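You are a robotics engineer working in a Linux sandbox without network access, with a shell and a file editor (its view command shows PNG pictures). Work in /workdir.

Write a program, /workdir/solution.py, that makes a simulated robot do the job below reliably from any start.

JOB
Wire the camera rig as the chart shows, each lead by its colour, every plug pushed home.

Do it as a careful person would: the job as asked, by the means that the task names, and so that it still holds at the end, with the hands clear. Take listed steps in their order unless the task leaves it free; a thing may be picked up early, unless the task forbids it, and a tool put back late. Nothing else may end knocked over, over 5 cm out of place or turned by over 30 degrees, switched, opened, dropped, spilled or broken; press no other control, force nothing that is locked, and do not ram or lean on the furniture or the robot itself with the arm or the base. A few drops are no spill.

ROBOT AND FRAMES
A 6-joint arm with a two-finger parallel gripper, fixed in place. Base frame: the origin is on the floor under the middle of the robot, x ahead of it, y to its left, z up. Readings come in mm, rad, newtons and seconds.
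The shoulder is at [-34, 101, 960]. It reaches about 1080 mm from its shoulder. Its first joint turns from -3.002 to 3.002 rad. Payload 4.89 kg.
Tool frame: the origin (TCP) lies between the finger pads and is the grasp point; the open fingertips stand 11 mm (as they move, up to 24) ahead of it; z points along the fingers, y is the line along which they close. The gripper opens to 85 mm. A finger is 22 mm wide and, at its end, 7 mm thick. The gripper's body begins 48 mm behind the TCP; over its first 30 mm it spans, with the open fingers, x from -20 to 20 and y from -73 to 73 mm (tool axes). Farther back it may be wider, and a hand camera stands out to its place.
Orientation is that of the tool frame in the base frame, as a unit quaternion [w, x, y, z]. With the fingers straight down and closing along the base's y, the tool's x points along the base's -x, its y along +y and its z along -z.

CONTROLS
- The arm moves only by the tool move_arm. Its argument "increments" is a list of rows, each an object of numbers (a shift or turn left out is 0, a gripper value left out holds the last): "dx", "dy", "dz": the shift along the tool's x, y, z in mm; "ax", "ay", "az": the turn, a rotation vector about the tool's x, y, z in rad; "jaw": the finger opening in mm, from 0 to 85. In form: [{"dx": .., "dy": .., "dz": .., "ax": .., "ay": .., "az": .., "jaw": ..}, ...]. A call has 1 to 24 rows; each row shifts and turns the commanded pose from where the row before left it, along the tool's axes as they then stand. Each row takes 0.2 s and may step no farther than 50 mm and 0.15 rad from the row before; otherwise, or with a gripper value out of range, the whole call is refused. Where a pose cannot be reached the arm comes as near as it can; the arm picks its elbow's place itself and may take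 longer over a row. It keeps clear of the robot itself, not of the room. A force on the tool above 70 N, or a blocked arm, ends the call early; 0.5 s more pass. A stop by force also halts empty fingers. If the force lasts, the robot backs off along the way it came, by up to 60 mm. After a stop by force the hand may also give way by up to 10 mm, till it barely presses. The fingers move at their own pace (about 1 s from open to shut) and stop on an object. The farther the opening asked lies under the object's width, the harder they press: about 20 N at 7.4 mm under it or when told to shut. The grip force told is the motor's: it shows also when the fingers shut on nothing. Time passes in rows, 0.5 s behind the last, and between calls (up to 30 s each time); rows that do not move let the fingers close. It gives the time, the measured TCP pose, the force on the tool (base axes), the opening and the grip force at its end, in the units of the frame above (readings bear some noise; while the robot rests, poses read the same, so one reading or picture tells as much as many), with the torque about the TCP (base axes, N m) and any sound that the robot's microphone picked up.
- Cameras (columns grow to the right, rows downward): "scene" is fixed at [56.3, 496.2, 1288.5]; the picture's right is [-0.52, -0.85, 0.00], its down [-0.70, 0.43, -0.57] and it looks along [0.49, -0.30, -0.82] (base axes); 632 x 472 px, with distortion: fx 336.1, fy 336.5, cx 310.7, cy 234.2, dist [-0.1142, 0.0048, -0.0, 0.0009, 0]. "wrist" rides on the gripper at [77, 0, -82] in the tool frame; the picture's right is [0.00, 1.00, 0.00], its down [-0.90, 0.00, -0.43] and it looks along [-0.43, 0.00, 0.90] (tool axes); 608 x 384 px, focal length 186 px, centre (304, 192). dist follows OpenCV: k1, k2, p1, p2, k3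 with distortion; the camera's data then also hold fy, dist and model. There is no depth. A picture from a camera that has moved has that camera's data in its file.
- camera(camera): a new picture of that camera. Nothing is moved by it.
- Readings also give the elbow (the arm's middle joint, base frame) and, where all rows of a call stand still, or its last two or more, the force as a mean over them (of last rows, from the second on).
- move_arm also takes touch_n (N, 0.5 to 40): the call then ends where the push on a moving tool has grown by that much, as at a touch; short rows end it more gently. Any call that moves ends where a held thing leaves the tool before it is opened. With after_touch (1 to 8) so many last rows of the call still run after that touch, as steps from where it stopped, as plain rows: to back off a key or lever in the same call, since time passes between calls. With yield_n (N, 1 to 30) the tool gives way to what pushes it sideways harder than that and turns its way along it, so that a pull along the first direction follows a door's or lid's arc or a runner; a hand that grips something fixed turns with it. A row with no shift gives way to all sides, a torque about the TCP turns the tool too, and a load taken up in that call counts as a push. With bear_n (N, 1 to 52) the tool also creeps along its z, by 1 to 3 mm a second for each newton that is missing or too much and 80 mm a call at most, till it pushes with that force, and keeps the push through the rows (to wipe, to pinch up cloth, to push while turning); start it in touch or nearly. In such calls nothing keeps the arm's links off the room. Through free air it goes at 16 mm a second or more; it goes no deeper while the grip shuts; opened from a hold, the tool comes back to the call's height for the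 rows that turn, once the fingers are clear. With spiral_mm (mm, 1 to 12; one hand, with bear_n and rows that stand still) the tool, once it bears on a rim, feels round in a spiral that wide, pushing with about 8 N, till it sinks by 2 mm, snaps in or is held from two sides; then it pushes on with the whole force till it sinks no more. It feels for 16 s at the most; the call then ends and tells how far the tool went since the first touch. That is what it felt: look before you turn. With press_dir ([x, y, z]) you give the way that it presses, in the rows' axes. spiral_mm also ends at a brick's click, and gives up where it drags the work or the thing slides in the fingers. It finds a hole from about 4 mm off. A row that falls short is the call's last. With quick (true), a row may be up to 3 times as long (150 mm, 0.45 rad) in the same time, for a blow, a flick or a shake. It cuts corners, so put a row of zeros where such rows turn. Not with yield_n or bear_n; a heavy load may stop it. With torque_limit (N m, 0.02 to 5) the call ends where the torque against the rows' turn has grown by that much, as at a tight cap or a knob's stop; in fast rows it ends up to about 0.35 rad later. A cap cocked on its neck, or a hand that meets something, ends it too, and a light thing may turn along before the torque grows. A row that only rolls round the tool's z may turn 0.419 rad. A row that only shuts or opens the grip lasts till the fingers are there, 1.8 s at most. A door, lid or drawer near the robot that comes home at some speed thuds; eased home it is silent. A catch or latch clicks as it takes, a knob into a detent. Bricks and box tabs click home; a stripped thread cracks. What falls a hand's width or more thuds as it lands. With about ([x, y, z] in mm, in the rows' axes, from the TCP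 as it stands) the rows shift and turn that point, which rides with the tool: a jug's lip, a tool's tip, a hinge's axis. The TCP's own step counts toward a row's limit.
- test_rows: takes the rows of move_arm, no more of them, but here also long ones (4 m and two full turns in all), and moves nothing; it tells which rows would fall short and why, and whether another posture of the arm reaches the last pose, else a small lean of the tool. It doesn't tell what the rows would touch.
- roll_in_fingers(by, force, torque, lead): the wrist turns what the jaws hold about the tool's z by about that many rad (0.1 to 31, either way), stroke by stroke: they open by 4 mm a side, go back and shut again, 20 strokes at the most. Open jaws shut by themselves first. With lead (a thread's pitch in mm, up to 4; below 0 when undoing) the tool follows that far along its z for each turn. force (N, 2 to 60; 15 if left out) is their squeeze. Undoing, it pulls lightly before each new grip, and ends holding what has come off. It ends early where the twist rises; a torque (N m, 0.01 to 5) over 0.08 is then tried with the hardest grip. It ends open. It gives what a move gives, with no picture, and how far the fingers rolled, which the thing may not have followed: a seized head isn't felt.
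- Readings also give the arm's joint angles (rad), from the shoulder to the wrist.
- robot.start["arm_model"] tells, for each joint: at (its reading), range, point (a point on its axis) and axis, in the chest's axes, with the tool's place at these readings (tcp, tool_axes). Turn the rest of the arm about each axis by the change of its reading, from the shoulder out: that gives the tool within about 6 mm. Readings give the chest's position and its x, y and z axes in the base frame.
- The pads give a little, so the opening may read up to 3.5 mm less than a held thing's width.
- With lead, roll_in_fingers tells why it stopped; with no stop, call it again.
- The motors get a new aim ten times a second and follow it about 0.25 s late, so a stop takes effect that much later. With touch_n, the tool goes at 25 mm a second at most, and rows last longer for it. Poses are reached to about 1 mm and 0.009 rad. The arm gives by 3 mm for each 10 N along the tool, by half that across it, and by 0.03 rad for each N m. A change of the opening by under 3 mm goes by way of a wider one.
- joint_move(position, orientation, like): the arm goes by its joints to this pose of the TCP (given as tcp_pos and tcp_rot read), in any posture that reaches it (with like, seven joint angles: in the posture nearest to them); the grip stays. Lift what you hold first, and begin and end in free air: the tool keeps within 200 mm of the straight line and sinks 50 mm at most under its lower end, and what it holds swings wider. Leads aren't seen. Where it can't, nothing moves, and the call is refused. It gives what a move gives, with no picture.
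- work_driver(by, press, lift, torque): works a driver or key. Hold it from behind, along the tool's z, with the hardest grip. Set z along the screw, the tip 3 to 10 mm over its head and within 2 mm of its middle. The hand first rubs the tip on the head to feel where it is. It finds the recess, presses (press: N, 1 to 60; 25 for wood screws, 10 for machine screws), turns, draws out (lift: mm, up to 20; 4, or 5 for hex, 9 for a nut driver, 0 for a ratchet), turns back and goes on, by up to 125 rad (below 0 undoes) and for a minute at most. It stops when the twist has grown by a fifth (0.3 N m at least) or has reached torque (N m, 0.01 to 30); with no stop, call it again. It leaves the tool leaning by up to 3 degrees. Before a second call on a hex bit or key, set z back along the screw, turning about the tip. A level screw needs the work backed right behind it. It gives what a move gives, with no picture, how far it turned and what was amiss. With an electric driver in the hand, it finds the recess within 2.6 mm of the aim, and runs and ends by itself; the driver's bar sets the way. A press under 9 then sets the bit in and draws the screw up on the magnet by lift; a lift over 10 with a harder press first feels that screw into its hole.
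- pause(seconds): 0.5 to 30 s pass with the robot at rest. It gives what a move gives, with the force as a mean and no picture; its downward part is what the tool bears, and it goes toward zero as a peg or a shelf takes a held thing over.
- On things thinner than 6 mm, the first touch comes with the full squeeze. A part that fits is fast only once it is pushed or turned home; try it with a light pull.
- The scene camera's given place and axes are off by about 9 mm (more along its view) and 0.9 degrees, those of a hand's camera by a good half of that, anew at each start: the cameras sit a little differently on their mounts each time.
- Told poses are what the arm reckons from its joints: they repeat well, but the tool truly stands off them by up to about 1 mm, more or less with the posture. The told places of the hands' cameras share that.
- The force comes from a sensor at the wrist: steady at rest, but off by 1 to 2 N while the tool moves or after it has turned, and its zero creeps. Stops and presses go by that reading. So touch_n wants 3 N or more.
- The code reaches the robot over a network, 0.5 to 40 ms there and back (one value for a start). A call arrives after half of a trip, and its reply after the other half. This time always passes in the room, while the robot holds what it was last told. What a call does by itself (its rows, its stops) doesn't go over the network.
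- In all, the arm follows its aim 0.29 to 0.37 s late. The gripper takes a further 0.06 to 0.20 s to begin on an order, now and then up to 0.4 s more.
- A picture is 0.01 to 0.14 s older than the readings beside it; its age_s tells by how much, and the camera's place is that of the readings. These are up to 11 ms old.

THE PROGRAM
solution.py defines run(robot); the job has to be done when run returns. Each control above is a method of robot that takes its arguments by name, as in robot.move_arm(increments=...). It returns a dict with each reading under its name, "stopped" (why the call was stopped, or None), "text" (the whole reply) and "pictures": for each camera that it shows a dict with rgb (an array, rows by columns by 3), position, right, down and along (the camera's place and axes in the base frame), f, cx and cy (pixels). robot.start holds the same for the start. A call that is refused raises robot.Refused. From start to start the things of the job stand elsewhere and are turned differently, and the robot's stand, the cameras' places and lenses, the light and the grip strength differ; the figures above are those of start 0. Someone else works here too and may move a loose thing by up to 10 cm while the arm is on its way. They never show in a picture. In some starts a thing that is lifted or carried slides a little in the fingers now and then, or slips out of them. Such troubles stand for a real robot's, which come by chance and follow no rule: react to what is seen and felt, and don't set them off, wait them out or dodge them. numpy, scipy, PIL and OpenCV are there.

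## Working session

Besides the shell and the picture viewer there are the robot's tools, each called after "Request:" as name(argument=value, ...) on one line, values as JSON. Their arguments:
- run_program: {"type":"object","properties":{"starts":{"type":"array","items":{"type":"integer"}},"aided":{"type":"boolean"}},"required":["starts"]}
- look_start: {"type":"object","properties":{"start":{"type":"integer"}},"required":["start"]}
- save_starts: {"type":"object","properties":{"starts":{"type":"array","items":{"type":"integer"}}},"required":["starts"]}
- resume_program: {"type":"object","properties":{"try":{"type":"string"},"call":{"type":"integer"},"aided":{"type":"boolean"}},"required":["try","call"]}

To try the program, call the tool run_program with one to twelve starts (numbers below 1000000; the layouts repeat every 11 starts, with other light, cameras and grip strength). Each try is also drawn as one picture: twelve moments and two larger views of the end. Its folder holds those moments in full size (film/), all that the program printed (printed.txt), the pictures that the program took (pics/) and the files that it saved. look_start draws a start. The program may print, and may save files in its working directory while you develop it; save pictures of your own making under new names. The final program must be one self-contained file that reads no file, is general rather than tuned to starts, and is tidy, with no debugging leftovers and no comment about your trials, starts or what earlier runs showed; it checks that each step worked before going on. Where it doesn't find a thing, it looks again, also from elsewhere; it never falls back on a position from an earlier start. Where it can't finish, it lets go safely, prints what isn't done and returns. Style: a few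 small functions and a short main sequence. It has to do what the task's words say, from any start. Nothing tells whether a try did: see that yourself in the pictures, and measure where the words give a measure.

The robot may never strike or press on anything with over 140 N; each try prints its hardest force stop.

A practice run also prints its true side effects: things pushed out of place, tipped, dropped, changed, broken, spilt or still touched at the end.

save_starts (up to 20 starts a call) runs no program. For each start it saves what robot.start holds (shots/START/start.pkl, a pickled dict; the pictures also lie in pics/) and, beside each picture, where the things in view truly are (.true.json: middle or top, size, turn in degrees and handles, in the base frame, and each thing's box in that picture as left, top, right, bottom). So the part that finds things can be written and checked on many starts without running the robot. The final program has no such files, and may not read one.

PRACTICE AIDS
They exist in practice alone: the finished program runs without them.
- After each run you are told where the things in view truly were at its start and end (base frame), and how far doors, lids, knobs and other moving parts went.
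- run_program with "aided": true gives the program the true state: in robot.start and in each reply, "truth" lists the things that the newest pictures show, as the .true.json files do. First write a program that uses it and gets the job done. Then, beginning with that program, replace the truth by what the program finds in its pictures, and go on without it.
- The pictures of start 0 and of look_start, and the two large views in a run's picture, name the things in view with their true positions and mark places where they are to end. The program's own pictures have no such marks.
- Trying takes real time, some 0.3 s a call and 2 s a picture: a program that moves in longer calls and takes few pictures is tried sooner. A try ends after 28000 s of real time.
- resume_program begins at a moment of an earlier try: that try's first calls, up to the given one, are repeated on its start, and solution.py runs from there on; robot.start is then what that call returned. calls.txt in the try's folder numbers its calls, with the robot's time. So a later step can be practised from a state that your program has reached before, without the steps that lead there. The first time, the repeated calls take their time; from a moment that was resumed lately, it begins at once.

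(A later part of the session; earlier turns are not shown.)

View /workdir/v/a.png

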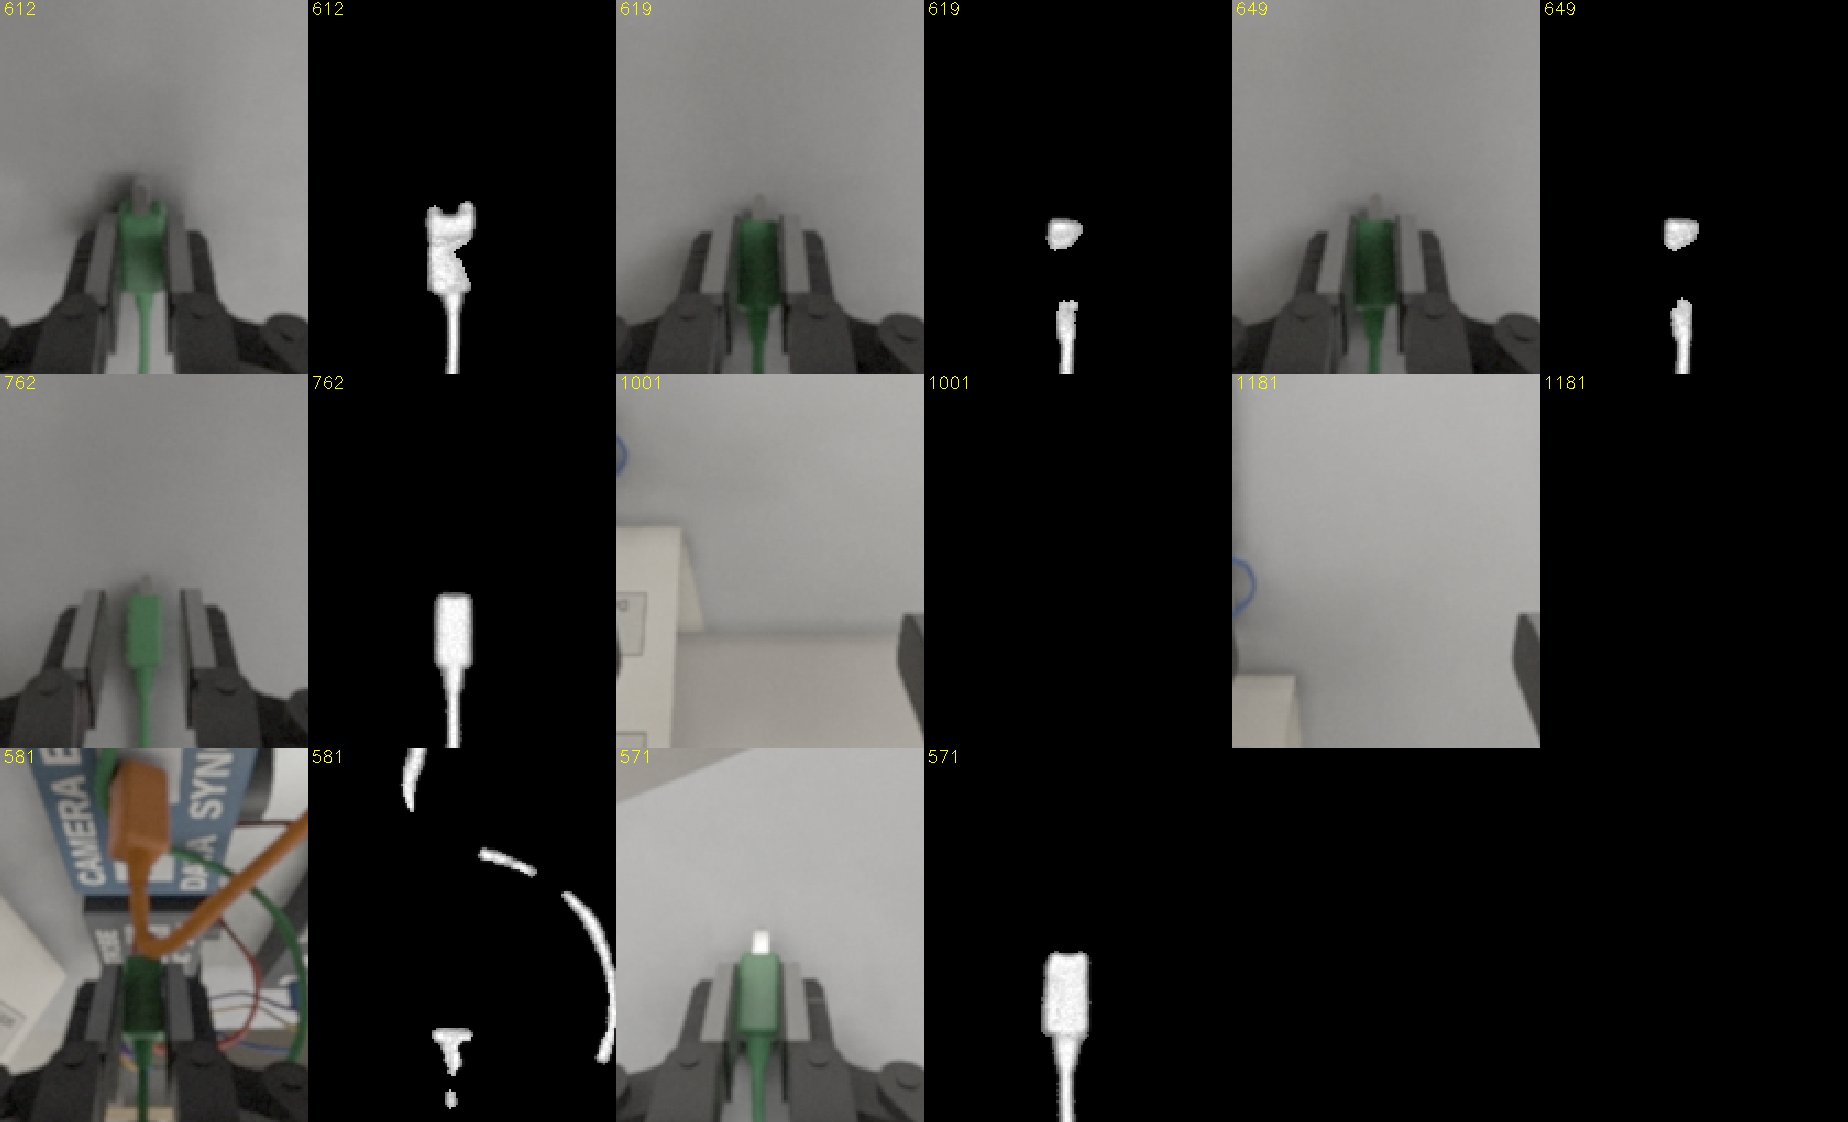

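```bash
cd /workdir && wc -l src/*.py && cat src/a_head.py src/b_arm.py src/c_rig.py
```

```text
   55 src/a_head.py
  113 src/b_arm.py
  116 src/c_rig.py
  128 src/d_scene.py
   28 src/dev.py
  239 src/e_plugs.py
  270 src/f_plan.py
  458 src/g_do.py
 1407 total
"""Wire the camera rig as its chart shows.

Lengths are in mm, angles in rad.  A tool pose is (x, y, z, yaw, lean): at yaw 0 the hand
camera is on the robot's side, and a positive lean tips the hand away from its camera.
"""
from contextlib import suppress

import cv2
import numpy as np
from scipy.ndimage import map_coordinates
from scipy.optimize import least_squares
from scipy.spatial import cKDTree
from scipy.spatial.transform import Rotation

UP = np.array([0.0, 0.0, 1.0])
SHOULDER = np.array([60.0, 0.0, 960.0])
FINGER_REACH, FINGER_HALF = 24.0, 11.0
WIDE, AJAR = 85.0, 23.0

# The rig, from the middle of the hub's top: x towards the devices, y to the left.
SOCKETS = np.array([[0, y, 0] for y in (125, 75, 25, -25, -75, -125)]
                   + [[130, y, 20.2] for y in (142, 94, 24, -24, -94, -142)], float)
SQUARE = 23.7
HUB_HEIGHT = 44.0
RIG_BOXES = np.array([[[-44, -182, -50], [178, 182, -37]],     # plate
                      [[-30, -159, -50], [30, 159, 0]],        # hub
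                      [[99, -48, -50], [162, 48, 20]],         # strobe
                      [[99, 69, -50], [162, 167, 20]],         # cameras
                      [[99, -167, -50], [162, -69, 20]],
                      [[82, -140, -30], [99, 140, 10]]], float)  # lenses
TABLE_DEPTH, TABLE_HALF = 550, 550
CHART_FOOT, CHART_HALF, CHART_TOP, CHART_LEAN = 330, 212, 265, 0.53

HUES = {"red": (-15, 11), "orange": (11, 33), "yellow": (33, 65),
        "green": (95, 165), "blue": (203, 240), "purple": (245, 295)}
BLADED = ("blue", "green")
PIN_LENGTH = {"red": 10, "orange": 14, "yellow": 14, "green": 9, "blue": 9, "purple": 14}
PIN_SPAN = {"red": 3.2, "orange": 2.2, "yellow": 2.2, "green": 6.5, "blue": 6.5, "purple": 2.2}


def turn(x=0.0, y=0.0, z=0.0):
    return Rotation.from_rotvec([x, y, z]).as_matrix()


def wrap(angle):
    return (angle + np.pi) % (2 * np.pi) - np.pi


def flat(angle):
    return np.array([np.cos(angle), np.sin(angle), 0.0])


def tool_axes(pose):
    return turn(z=pose[3]) @ turn(y=pose[4]) @ np.diag([-1.0, 1.0, -1.0])


# ---------------------------------------------------------------- the arm and its camera

class View:
    """A picture with the true place and axes of the camera that took it."""

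    def __init__(self, picture, mount):
        self.rgb = picture["rgb"].astype(np.float32)
        self.f = picture["f"]
        self.middle = np.array([picture["cx"], picture["cy"]]) - 0.5
        self.told = (np.array(picture["position"]),
                     np.column_stack([picture["right"], picture["down"], picture["along"]]))
        self.remount(mount)

    def remount(self, mount):
        place, axes = self.told
        self.place, self.axes = place + axes @ mount[:3], axes @ turn(*mount[3:6])

    def pixels(self, points):
        d = (np.asarray(points) - self.place) @ self.axes
        return d[..., :2] / np.maximum(d[..., 2:], 1.0) * self.f + self.middle

    def rays(self, pixels):
        d = (np.asarray(pixels, float) - self.middle) / self.f
        return np.concatenate([d, np.ones_like(d[..., :1])], -1) @ self.axes.T

    def on_level(self, pixels, z):
        d = self.rays(pixels)
        return self.place + d * (z - self.place[2]) / d[..., 2:]


def sample(image, pixels, outside=0.0):
    return map_coordinates(image, [pixels[..., 1], pixels[..., 0]], order=1, cval=outside)


class Mishap(Exception):
    """The arm was stopped, or what it held has left the fingers."""


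class Arm:
    """Moves the tool through poses and keeps the newest readings."""

    def __init__(self, robot):
        self.robot = robot
        self.mount, self.aim = np.zeros(6), np.eye(3)
        self.read(robot.start)

    def read(self, reply):
        w, x, y, z = reply["tcp_rot"]
        self.reply, self.width, self.stop = reply, reply["width"], reply.get("stopped") or ""
        self.place = np.array(reply["tcp_pos"], float)
        self.axes = Rotation.from_quat([x, y, z, w]).as_matrix()
        self.short = "out of reach" in reply.get("text", "")
        if self.short or "measured" in self.stop or np.abs(self.axes - self.aim).max() > 0.04:
            self.aim = self.axes
        side = self.aim[:, 1]
        yaw = np.arctan2(-side[0], side[1])
        lean = np.arctan2(-self.aim[:, 2] @ flat(yaw), -self.aim[2, 2])
        about = reply["joint angles"][0] - reply["joint angles"][6]
        self.pose = np.array([*self.place, about + wrap(yaw - about), lean])

    def rows(self, poses):
        rows, place = [], self.place
        for pose in poses:
            goal = tool_axes(pose)
            change = [*(self.aim.T @ (pose[:3] - place)), *Rotation.from_matrix(self.aim.T @ goal).as_rotvec()]
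            rows.append(dict(zip(("dx", "dy", "dz", "ax", "ay", "az"), map(float, change))))
            place, self.aim = pose[:3], goal
        return rows

    def move(self, *poses, step=46.0, jaw=None, rest=0, **options):
        """Go through the poses, as near as the arm reaches, and rest for so many rows; False at a touch."""
        poses, shortfalls = [*poses, *poses[-1:] * rest], 0
        while poses and shortfalls < 8:
            poses = between([self.pose, *poses], step)
            rows = self.rows(poses[:24])
            if jaw is not None:
                rows[0]["jaw"] = jaw
            self.read(self.robot.move_arm(increments=rows, **options))
            if "as much as was asked" in self.stop:
                return False
            if self.stop:
                raise Mishap(self.stop)
            shortfalls += self.short
            done = np.argmin([stride(pose - self.pose) for pose in poses[:24]]) + 2 if self.short else 24
            poses = poses[done:]
        return True

    def jaw(self, opening):
        self.read(self.robot.move_arm(increments=[{"jaw": opening}]))

    def feel_in(self):
        """Bear straight down, feel round for a hole and push into it."""
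        self.read(self.robot.move_arm(increments=[{"dx": 0.0}] * 3, bear_n=22, spiral_mm=5,
                                      press_dir=(-self.axes[2]).tolist()))

    def look(self):
        return View(self.robot.camera(camera="wrist")["pictures"]["wrist"], self.mount)


def stride(change):
    """The length of a change of pose, with 0.0028 rad counting as a mm."""
    return max(np.linalg.norm(change[:3]), np.linalg.norm(change[3:]) / 0.0028)


def between(poses, step):
    """The poses after the first, filled in to steps of that length."""
    filled = []
    for a, b in zip(poses, poses[1:]):
        change = np.asarray(b, float) - a
        count = max(1, int(np.ceil(stride(change) / step - 0.05)))
        filled += [a + change * (k + 1) / count for k in range(count)]
    return filled

# ---------------------------------------------------------------- finding the rig

def sharpen_corners(grey, corners):
    """Move the four sides of a bright quadrangle onto its edges."""
    along, out = np.linspace(0.2, 0.8, 7), np.arange(-2.5, 2.6, 0.25)
    lines = []
    for a, b in zip(corners, np.roll(corners, -1, 0)):
        normal = np.array([b[1] - a[1], a[0] - b[0]]) / (np.linalg.norm(b - a) + 1e-9)
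        normal *= np.sign(normal @ (a - corners.mean(0)))
        profile = sample(grey, a + along[:, None, None] * (b - a) + out[:, None] * normal)
        fall = np.clip(-np.diff(profile, axis=1), 0, None) ** 2
        slope, offset = np.polyfit(along, fall @ (out[1:] - 0.125) / (fall.sum(1) + 1e-6), 1)
        lines.append(np.cross([*(a + offset * normal), 1], [*(b + (offset + slope) * normal), 1]))
    meets = np.cross(np.roll(lines, 1, 0), lines)
    return meets[:, :2] / (meets[:, 2:] + 1e-12)


def white_squares(view):
    """The sockets' white squares: their corners in the picture and in the room."""
    grey = view.rgb.min(2)
    smooth, window = cv2.GaussianBlur(grey, (0, 0), 0.8), np.ones((15, 15), np.uint8)
    high, low = cv2.dilate(smooth, window), cv2.erode(smooth, window)
    bright = ((grey > (high + low) / 2) & (high > 1.6 * low + 10)).astype(np.uint8)
    found = []
    for outline in cv2.findContours(bright, cv2.RETR_LIST, cv2.CHAIN_APPROX_NONE)[0]:
        area, hull = -cv2.contourArea(outline, True), cv2.convexHull(outline)
        if not 60 < area < 4000 or len(hull) < 4:
            continue
        corners = cv2.approxPolyN(hull.astype(np.float32), 4).reshape(-1, 2)
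        if len(corners) != 4 or area < 0.85 * cv2.contourArea(corners):
            continue
        corners = sharpen_corners(grey, sharpen_corners(grey, corners.astype(float)))
        if not np.all(view.rays(corners)[:, 2] < -0.2):
            continue
        unit = view.on_level(corners, view.place[2] - 1) - view.place
        sides = np.linalg.norm(unit - np.roll(unit, 1, 0), axis=1)
        diagonals = np.linalg.norm(unit[:2] - unit[2:], axis=1) / np.sqrt(2)
        if np.ptp([*sides, *diagonals]) < 0.13 * sides.mean():
            found.append((corners, view.place + unit * SQUARE / sides.mean()))
    return found


def guess_rig(view):
    """A first place (x, y, z, yaw) of the rig from one picture, or None."""
    squares = white_squares(view)
    best, most = None, 6
    for pixels, room in squares:
        for z in room[0, 2] + np.array([-12, -6, 0, 6, 12]):
            hub, top = (np.array([view.on_level(p, level).mean(0) for p, _ in squares])
                        for level in (z, z + SOCKETS[6, 2]))
            start = view.on_level(pixels, z).mean(0)
            for end in hub:
                gaps = np.linalg.norm(end - start) / 50
                yaw = wrap(np.arctan2(*(end - start)[1::-1]) + np.pi / 2)
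                if gaps < 2.5 or abs(gaps - round(gaps)) > 0.1 or abs(yaw) > 0.8:
                    continue
                for first in range(6 - round(gaps)):
                    places = (SOCKETS - SOCKETS[first]) @ turn(z=yaw).T + start
                    misses = [np.linalg.norm((hub if k < 6 else top) - place, axis=1).min()
                              for k, place in enumerate(places)]
                    score = np.clip(1.2 - np.array(misses) / 15, 0, 1).sum()
                    if score > most:
                        best, most = np.array([*places[:6].mean(0), yaw]), score
    return best


def matched_corners(view, rig, reach):
    """Pairs of a square's corners on the rig and in the picture."""
    axes, pairs = turn(z=rig[3]), []
    for pixels, _ in white_squares(view):
        for socket in SOCKETS:
            local = (view.on_level(pixels, rig[2] + socket[2]) - rig[:3]) @ axes
            spread = local - local.mean(0)
            if np.linalg.norm(local.mean(0) - socket) < reach and np.abs(np.abs(spread[:, :2]) - 12).max() < 2.5:
                pairs += zip(socket + np.sign(spread) * [SQUARE / 2, SQUARE / 2, 0], pixels)
    return tuple(map(np.array, zip(*pairs))) if pairs else (np.zeros((0, 3)), np.zeros((0, 2)))


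def fit_rig_and_mount(views, rig, mount):
    """Adjust the rig's place and the camera's seat on the hand to all the squares seen."""
    def misses(x):
        out = [x[4:7] / 30, x[7:] / 0.05]
        for view, (local, pixels) in zip(views, matches):
            view.remount(x[4:])
            out.append((view.pixels(local @ turn(z=x[3]).T + x[:3]) - pixels).ravel())
        return np.concatenate(out)

    x = np.concatenate([rig, mount])
    for reach in (22, 6):
        matches = [matched_corners(view, x[:4], reach) for view in views]
        x = least_squares(misses, x, loss="soft_l1", f_scale=0.4, x_scale=[1, 1, 1, 0.005] + [1] * 3 + [0.005] * 3).x
        left = misses(x)
    good = sum(len(local) >= 12 for local, _ in matches) >= 4 and np.median(np.abs(left)) < 0.5
    print("cal", x.round(4), [len(m[0]) // 4 for m in matches], left.std())  # DEV
    return (x[:4], x[4:]) if good else None


def find_rig(arm):
    """Find the rig, then measure it and the camera's seat from several sides."""
    for x, y, z in ((620, 120, 1010), (680, 60, 980), (560, 200, 980), (600, -120, 1030), (600, 360, 1030)):
        arm.move([x, y, z, 0, 0], jaw=WIDE, rest=1)
        views = [arm.look()]
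        rig = guess_rig(views[0])
        if rig is None:
            continue
        for offset in ([40, 0, 115, 1.2, 0], [40, 0, 115, -1.2, 0], [40, 0, 100, 0, -0.5],
                       [70, 0, 115, 0, 0.35], [60, 0, 115, 0, 0]):
            arm.move(np.add([*rig, 0], offset), rest=2)
            views.append(arm.look())
        fitted = fit_rig_and_mount(views, rig, arm.mount)
        if fitted:
            rig, arm.mount = fitted
            return rig, views
    return None, None
```

```bash
cd /workdir && cat src/d_scene.py src/e_plugs.py
```

```text
# ---------------------------------------------------------------- the table, the rig and the chart

class Scene:
    """Where the fixed things stand, and the colour cast of the light."""

    def __init__(self, rig, views):
        self.place_rig(rig)
        self.table = rig[2] - HUB_HEIGHT
        whites = self.room((SOCKETS[:, None] + [[7, 7, 0], [-7, 7, 0], [7, -7, 0], [-7, -7, 0]]).reshape(-1, 3))
        white = np.nanmedian([[sample(v.rgb[..., c], v.pixels(whites), np.nan) for v in views]
                              for c in range(3)], axis=(1, 2))
        self.gain = (160 / white).astype(np.float32)
        self.front, self.middle = self.table_edges(views)
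        self.wiring, self.plugged = None, {}
        self.landings = {colour: [] for colour in HUES}

    def place_rig(self, rig):
        self.origin, self.yaw, self.axes = rig[:3], rig[3], turn(z=rig[3])
        self.sockets = self.room(SOCKETS)

    def room(self, local):
        return np.asarray(local) @ self.axes.T + self.origin

    def local(self, points):
        return (np.asarray(points) - self.origin) @ self.axes

    def filled_sockets(self, colour):
        return [k for k in self.wiring[colour] if k in self.plugged]

    def empty_sockets(self, colour):
        return [k for k in self.wiring[colour] if k not in self.plugged]

    def table_edges(self, views):
        """The x of the table's front edge and the y of its middle."""
        def steps(xs, ys, axis):
            grid = np.stack(np.broadcast_arrays(xs[:, None], ys[None], self.table), -1)
            total = 0
            for view in views:
                top = np.log(sample(view.rgb[..., 2], view.pixels(grid), np.nan) + 20)
                top = np.moveaxis(top, axis, 0)
                total = total + np.percentile(np.nan_to_num(top[6:] - top[:-6]), (35, 65), axis=1)
            return np.maximum(total[0], -total[1])

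        xs = self.origin[0] + np.arange(-230.0, -70.0)
        front = xs[3 + np.argmax(steps(xs, self.origin[1] + np.arange(-400.0, 400.0, 8), 0))]
        ys = self.origin[1] + np.arange(-90.0, 90.0)
        xs = front + np.arange(20.0, 260.0, 6)
        both = steps(xs, ys + TABLE_HALF, 1) + steps(xs, ys - TABLE_HALF, 1)
        return front, ys[3 + np.argmax(both)]

    def chart_point(self, left, up):
        """A point on the chart's face, from the middle of its foot."""
        return np.stack(np.broadcast_arrays(self.front + CHART_FOOT + up * np.sin(CHART_LEAN), self.middle + left,
                                            self.table + up * np.cos(CHART_LEAN)), -1)

    def edge_distance(self, points):
        return np.minimum(TABLE_DEPTH / 2 - np.abs(points[..., 0] - self.front - TABLE_DEPTH / 2),
                          TABLE_HALF - np.abs(points[..., 1] - self.middle))

    def inside(self, point):
        """The nearest point that is well away from the table's front and sides."""
        side = TABLE_HALF - 140
        return np.clip(point, [self.front + 180, self.middle - side, -np.inf], [np.inf, self.middle + side, np.inf])

    def rig_distance(self, points, boxes=None):
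        boxes = RIG_BOXES if boxes is None else boxes
        local = self.local(points)[..., None, :]
        outside = np.maximum(boxes[:, 0] - local, local - boxes[:, 1])
        return (np.linalg.norm(np.maximum(outside, 0), axis=-1) + np.minimum(outside.max(-1), 0)).min(-1)

    def chart_distance(self, points):
        d = points - self.chart_point(0, 0)
        face = np.maximum(d[..., 2] * np.sin(CHART_LEAN) - d[..., 0] * np.cos(CHART_LEAN), -d[..., 0])
        outside = np.stack([face, np.abs(d[..., 1]) - CHART_HALF, d[..., 2] - CHART_TOP], -1)
        return np.linalg.norm(np.maximum(outside, 0), axis=-1) + np.minimum(outside.max(-1), 0)

    def before_chart(self, view, points, margin=0.0):
        """Which of the points the chart doesn't hide."""
        sight = points + np.linspace(0.02, 1, 20)[:, None, None] * (view.place - points)
        return self.chart_distance(sight).min(0) > margin

    def surface(self, view, pixels, above=0.0):
        """Where the rays meet the table or the rig, raised by `above`, and which box they meet (-1: none)."""
        rays = view.rays(pixels)
        rays[..., 2] = np.minimum(rays[..., 2], -1e-3)
        depth = (self.table + above - view.place[2]) / rays[..., 2]
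        which = np.full(depth.shape, -1)
        start, local = self.local(view.place - above * UP), rays @ self.axes + 1e-9
        for k, box in enumerate(RIG_BOXES):
            low, high = (box[0] - start) / local, (box[1] - start) / local
            enter, leave = np.minimum(low, high).max(-1), np.maximum(low, high).min(-1)
            nearer = (enter < leave) & (enter > 0) & (enter < depth)
            depth, which = np.where(nearer, enter, depth), np.where(nearer, k, which)
        return view.place + rays * depth[..., None], which


def hue_maps(rgb):
    """Hue in degrees, colourfulness and saturation of a white-balanced picture."""
    hue, saturation, _ = cv2.split(cv2.cvtColor(cv2.GaussianBlur(rgb, (0, 0), 0.7), cv2.COLOR_RGB2HSV))
    return hue, np.ptp(rgb, axis=2), saturation


def hue_match(hue, colour):
    low, high = HUES[colour]
    return (hue - low) % 360 < high - low


def read_chart(scene, view):
    """For each colour, the numbers of its device socket and its hub socket; None if unclear."""
    grid = scene.chart_point(np.arange(200.0, -200.0, -1)[None], np.arange(60.0, 260.0)[:, None])
    pixels = view.pixels(grid).astype(np.float32)
    hue, chroma, saturation = hue_maps(cv2.remap(view.rgb * scene.gain, pixels, None, cv2.INTER_LINEAR))
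    lines = {}
    for colour in HUES:
        mask = (hue_match(hue, colour) & (saturation > 0.24) & (chroma > 20)).astype(np.uint8)
        depth = cv2.GaussianBlur(mask * chroma, (0, 0), 3)
        peaks = np.argwhere((depth == cv2.dilate(depth, np.ones((21, 21)))) & (depth > 0.45 * depth.max()))
        pairs = [(a, b) for a in peaks for b in peaks if b[0] - a[0] > 90]
        if not pairs:
            return None
        lines[colour] = max(pairs, key=lambda pair: min(depth[tuple(end)] for end in pair))
    ends = np.array(list(lines.values()))
    if np.ptp(ends[..., 0], axis=0).max() > 20 or np.diff(np.sort(ends[..., 1], 0), axis=0).min() < 25:
        return None
    ranks = ends[..., 1].argsort(0).argsort(0)
    return {colour: (int(6 + device), int(hub)) for colour, (hub, device) in zip(lines, ranks)}


# ---------------------------------------------------------------- seeing plugs

BODY_CORNERS = np.array([[x * (13 - a), y * (7 - b), z * (7 - c)] for x in (-1, 1) for y in (-1, 1)
                         for z in (-1, 1) for a, b, c in 0.9 * (1 - np.eye(3))])


class Plug:
    """A plug as seen: the middle of its body, its heading, how far the pin dips, its roll."""

    def __init__(self, colour, state, misfit=0.0):
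        self.colour, self.state, self.misfit = colour, np.array(state, float), misfit
        self.place, self.heading = self.state[:3], wrap(self.state[3])
        self.dip, self.roll = self.state[4], wrap(4 * self.state[5]) / 4
        self.axes = turn(z=self.heading) @ turn(y=self.dip) @ turn(x=self.roll)

    def points(self, local):
        return np.asarray(local, float) @ self.axes.T + self.place

    def __repr__(self):  # DEV
        return "%s %s m%.3f" % (self.colour, np.r_[self.place, np.degrees([self.heading, self.dip, self.roll])].round(1), self.misfit)  # DEV


def colour_maps(scene, view):
    """For each colour, how much of each pixel it covers (0 to 1)."""
    if not hasattr(view, "covers"):
        rgb = view.rgb * scene.gain
        hue, chroma, saturation = hue_maps(rgb)
        grid = np.stack(np.meshgrid(*(np.arange(0.0, n, 2) for n in hue.shape[::-1])), -1)
        housing = np.isin(scene.surface(view, grid)[1], (3, 4)).astype(np.uint8)
        housing = cv2.dilate(cv2.resize(housing, hue.shape[::-1]), np.ones((5, 5))) > 0
        soft_hue, _, soft_saturation = hue_maps(cv2.GaussianBlur(rgb, (0, 0), 1.0))
        view.covers, view.dark = {}, cv2.GaussianBlur(rgb.max(2), (0, 0), 0.7) < 42
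        for colour in HUES:
            match = hue_match(hue, colour) & (chroma > 6)
            if colour == "blue":
                match &= ~housing | (soft_hue + 30 * soft_saturation > 232.5)
            amount = cv2.GaussianBlur(np.where(match, chroma, 0), (0, 0), 0.5)
            strong = amount * (saturation > (0.45 if colour in ("red", "orange", "yellow") else 0.24))
            level = cv2.dilate(strong, cv2.getStructuringElement(cv2.MORPH_ELLIPSE, (5, 5)))
            view.covers[colour] = np.clip(amount / np.maximum(level, 16), 0, 1) * (level > 13)
    return view.covers


def hull_depth(corners, pixels):
    """How far, in pixels, each pixel lies inside the convex hull of the corners."""
    hull = corners[cv2.convexHull(corners.astype(np.float32), returnPoints=False)[:, 0]]
    sides = np.roll(hull, -1, 0) - hull
    inward = np.column_stack([-sides[:, 1], sides[:, 0]]) / (np.linalg.norm(sides, axis=1, keepdims=True) + 1e-9)
    return (pixels @ inward.T - (hull * inward).sum(1)).min(1)


def rod_depth(view, ends, radii, pixels):
    """The same for a round, tapering rod."""
    a, b = view.pixels(ends)
    part = np.clip((pixels - a) @ (b - a) / ((b - a) @ (b - a) + 1e-9), 0, 1)
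    radius = (radii[0] + part * (radii[1] - radii[0])) * view.f / ((ends[0] - view.place) @ view.axes[:, 2])
    return radius - np.linalg.norm(pixels - a - part[:, None] * (b - a), axis=1)


class Patch:
    """The pixels round a plug in one picture."""

    def __init__(self, scene, view, colour, place, radius=32):
        covers = colour_maps(scene, view)
        self.view, self.scale = view, view.f / max((place - view.place) @ view.axes[:, 2], 40)
        u, v = view.pixels(place)
        reach = radius * self.scale * np.hypot(1, np.linalg.norm([u, v] - view.middle) / view.f)
        rows, columns = np.indices(view.dark.shape)
        hidden = view.dark | (sum(covers[c] for c in HUES if c != colour) > 0.4)
        use = (np.hypot(columns - u, rows - v) < reach) & (~hidden | (covers[colour] > 0.5))
        self.pixels = np.column_stack([columns[use], rows[use]]).astype(float)
        self.cover = np.clip(covers[colour][use] * 1.25 - 0.125, 0, 1)

    def misses(self, plug, blur):
        """The plug's outline, softened by `blur` mm, against the colour seen."""
        view, soft = self.view, max(0.35, blur * self.scale)
        depth = np.maximum(hull_depth(view.pixels(plug.points(BODY_CORNERS)), self.pixels),
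                           rod_depth(view, plug.points([[-13, 0, 0], [-22, 0, 0]]), (3.8, 2.7), self.pixels))
        misses = 0.5 + 0.5 * np.tanh(depth / soft / 2) - self.cover
        pin = rod_depth(view, plug.points([[15, 0, 0], [22, 0, 0]]), (PIN_SPAN[plug.colour],) * 2, self.pixels)
        in_front = (view.place - plug.points([13, 0, 0])) @ plug.axes[:, 0] > 0
        return misses * (1 - in_front * np.clip(pin + 0.5, 0, 1) * (misses > 0)) / self.scale


def fit_plug(patches, guess, slack, blurs=(1.5, 0.2)):
    """Fit a plug to the patches; `slack` is how far it may be off: ahead, aside, up, heading, dip, roll."""
    free = np.flatnonzero(slack)
    slack = np.asarray(slack, float)[free]

    def plug_at(x):
        change = np.zeros(6)
        change[free] = x * slack
        change[:3] = turn(z=guess.heading) @ change[:3]
        return Plug(guess.colour, guess.state + change)

    def misses(x, blur):
        return np.concatenate([patch.misses(plug_at(x), blur) for patch in patches] + [x])

    x = np.zeros(len(free))
    for blur in blurs:
        x = least_squares(lambda y: misses(y - 1, blur), x + 1, diff_step=0.004, max_nfev=14, ftol=1e-3).x - 1
    plug = plug_at(x)
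    plug.misfit = np.sum(misses(x, blurs[-1]) ** 2) / len(patches) / 400
    return plug


def filled(scene, view, plug):
    """The share of a plug's body that shows its colour."""
    inner = np.array([[x, y, 0] for x in (-9, -4.5, 0, 4.5, 9) for y in (-4, 0, 4)])
    return np.mean(sample(colour_maps(scene, view)[plug.colour], view.pixels(plug.points(inner))) > 0.5)


def standing(scene, colour, socket):
    return Plug(colour, [*scene.sockets[socket] + 13 * UP, scene.yaw, np.pi / 2, 0])


def thick_places(scene, view, colour):
    """Where a colour shows on the table in a patch as thick as a plug, the thickest first."""
    mask = (colour_maps(scene, view)[colour] > 0.5).astype(np.uint8)
    thickness = cv2.GaussianBlur(cv2.distanceTransform(mask, cv2.DIST_L2, 5), (0, 0), 1.0)
    peaks = np.argwhere((thickness == cv2.dilate(thickness, np.ones((5, 5)))) & (thickness > 1.4))
    peaks = peaks[np.argsort(-thickness[tuple(peaks.T)])]
    pixels = peaks[:, ::-1].astype(float)
    places, boxes = scene.surface(view, pixels, 7.0)
    radii = thickness[tuple(peaks.T)] * ((places - view.place) @ view.axes[:, 2]) / view.f
    good = (radii > 4.2) & (radii < 18) & (boxes < 1) & (scene.edge_distance(places) > -5)
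    for socket in scene.filled_sockets(colour):
        good &= rod_depth(view, scene.sockets[socket] + [0 * UP, 35 * UP], (10, 10), pixels) < 0
    return places[good & scene.before_chart(view, places)]


def spot_plugs(scene, views, colour):
    """The loose plugs of a colour in pictures from above, taken as lying flat."""
    sights = [(view, place) for view in views for place in thick_places(scene, view, colour)]
    plugs = []
    for view, place in sorted(sights, key=lambda s: (s[1] - s[0].place) @ s[0].axes[:, 2] // 40
                              + np.linalg.norm(s[1] - s[0].place) // 40):
        if any(np.linalg.norm(place - plug.place) < 13 for plug in plugs):
            continue
        patches = [Patch(scene, view, colour, place)]
        turned = [Plug(colour, [*place, heading, 0, 0]) for heading in np.arange(12) * np.pi / 6]
        turned.sort(key=lambda plug: np.sum(patches[0].misses(plug, 1.0) ** 2))
        fits = [fit_plug(patches, plug, [6, 6, 0, 0.5, 0, 0]) for plug in turned[:3]]
        plug = min(fits, key=lambda plug: plug.misfit)
        if filled(scene, view, plug) > 0.6 and all(np.linalg.norm(plug.place - p.place) > 11 for p in plugs):
            plugs.append(plug)
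    return plugs


def lead_masks(scene, view):
    """For each colour, the pixels of the table that differ from its plain top by that hue."""
    grid = np.stack(np.meshgrid(*(np.arange(0.0, n, 2) for n in view.rgb.shape[1::-1])), -1)
    points, boxes = scene.surface(view, grid, 3.0)
    table = (boxes < 0) & (scene.edge_distance(points) > 10) & (np.abs(points - view.place)[..., 1] < 290)
    table[table] = scene.before_chart(view, points[table], 16)
    table = (cv2.resize(table.astype(np.uint8), view.rgb.shape[1::-1]) > 0) & (view.rgb.max(2) > 35)
    rgb = view.rgb / np.median(view.rgb[table], 0) * 160 if table.any() else view.rgb
    hue, chroma, _ = hue_maps(cv2.GaussianBlur(rgb, (0, 0), 0.6))
    strong = table & (chroma > np.maximum(13, 0.5 * cv2.dilate(chroma, np.ones((5, 5)))))
    masks = {}
    for colour in HUES:
        _, labels, stats, _ = cv2.connectedComponentsWithStats((strong & hue_match(hue, colour)).astype(np.uint8))
        masks[colour] = ((labels > 0) & (stats[labels, cv2.CC_STAT_AREA] > 14)).astype(np.uint8)
    return masks


def cuts(view, masks):
    """For each colour, how many times the other leads cut across it in a picture."""
    def tone(mask, blur):
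        weight = cv2.GaussianBlur(mask.astype(np.float32), (0, 0), blur)[..., None]
        return cv2.GaussianBlur(rgb * mask[..., None], (0, 0), blur) / (weight + 1e-6)

    rgb = cv2.GaussianBlur(view.rgb, (0, 0), 0.5)
    rgb -= 0.5 * rgb.mean(2, keepdims=True)
    near = [cv2.dilate(mask, np.ones((7, 7))) > 0 for mask in masks.values()]
    gaps = [np.where(zone, np.linalg.norm(rgb - tone(mask, 5), axis=2), 1e3) for zone, mask in zip(near, masks.values())]
    nearest = np.argmin([1.25 * np.linalg.norm(rgb - tone(sum(near) == 0, 8), axis=2), *gaps], 0)
    counts = {}
    for k, colour in enumerate(masks, 1):
        _, pieces, stats, _ = cv2.connectedComponentsWithStats(np.uint8(nearest == k))
        own = (pieces > 0) & (stats[pieces, cv2.CC_STAT_AREA] > 12)
        bridges = cv2.dilate(np.uint8(nearest > 0), np.ones((3, 3))) & cv2.dilate(np.uint8(own), np.ones((13, 13)))
        counts[colour] = len(set(pieces[own])) - len(set(cv2.connectedComponents(bridges)[1][own]))
    return counts


class Leads:
    """The leads as seen from above: points on each, its loose plugs, and how often other leads lie across it."""

    def __init__(self, scene, views):
        self.scene, self.views = scene, views
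        self.points, self.plugs, self.covered = {}, {}, {}
        masks = [lead_masks(scene, view) for view in views]
        counts = [cuts(view, mask) for view, mask in zip(views, masks)]
        for colour in HUES:
            self.points[colour] = np.vstack([view.on_level(np.argwhere(mask[colour])[:, ::-1], scene.table + 3)
                                             for view, mask in zip(views, masks)])
            self.plugs[colour] = spot_plugs(scene, views, colour) if scene.empty_sockets(colour) else []
            fullest = np.argsort([mask[colour].sum() for mask in masks])[-2:]
            self.covered[colour] = min(counts[k][colour] for k in fullest)

    def space(self, colour, plug=None):
        """A function that tells the free space at places, once that lead, or only that plug of it, is gone."""
        def staying(points, other):
            points = np.reshape(points, (-1, 3))
            if other == colour and plug:
                x, y, _ = ((points - plug.place) @ turn(z=plug.heading)).T
                return points[(np.abs(x + 25) > 55) | (np.abs(y) > 13 + np.clip(-0.3 * (x + 20), 0, None)), :2]
            return points[:0 if other == colour else None, :2]

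        outline = [[x, y, 0] for x in (-12, 0, 12) for y in (-7, 7)] + [[25, 0, 0]]
        cables = cKDTree(np.vstack([SHOULDER[:2], *(staying(self.points[c], c) for c in HUES)]))
        plugs = cKDTree(np.vstack([SHOULDER[:2], *(staying([p.points(outline) for p in self.plugs[c]], c) for c in HUES)]))
        scene = self.scene
        return lambda places: np.min([cables.query(places[..., :2])[0], 0.7 * plugs.query(places[..., :2])[0] - 5,
                                      scene.edge_distance(places) - 10, scene.rig_distance(places) - 15,
                                      scene.chart_distance(places) - 15], 0)


def crowding(scene, views, plug, along, heights):
    """How much of the room for the fingers beside a plug is taken, at those heights from its middle."""
    spots = np.array([[x, side * y, z] for x in np.arange(*along, 1.5) for side in (-1, 1)
                      for y in np.arange(11.5, 20, 1.5) for z in heights])
    spots = plug.place + spots @ turn(z=plug.heading).T
    taken = [np.min([sample(colour_maps(scene, view)[colour], view.pixels(spots)) for view in views], 0)
             for colour in HUES]
    return np.mean(np.max(taken, 0) > 0.6)


def blade_on_edge(hold, views):
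    """Whether the held plug's blade stands across the line of the jaws, by where its edges show."""
    def edges(view, y):
        spots = [[x, side * (y + out), 0] for x in (16, 17.5, 19, 20.5) for side in (-1, 1) for out in (-1.1, 1.1)]
        shades = np.log(sample(view.rgb.mean(2), hold.view.pixels(hold.seen.points(spots))) + 12).reshape(4, 2, 2)
        return np.abs(np.diff(shades, axis=2).mean(0)).min()

    print("   blade", *("%.2f/%.2f" % (edges(view, 2.3), edges(view, 6.1)) for view in views))  # DEV
    return sum(edges(view, 2.3) - edges(view, 6.1) for view in views) > 0
```

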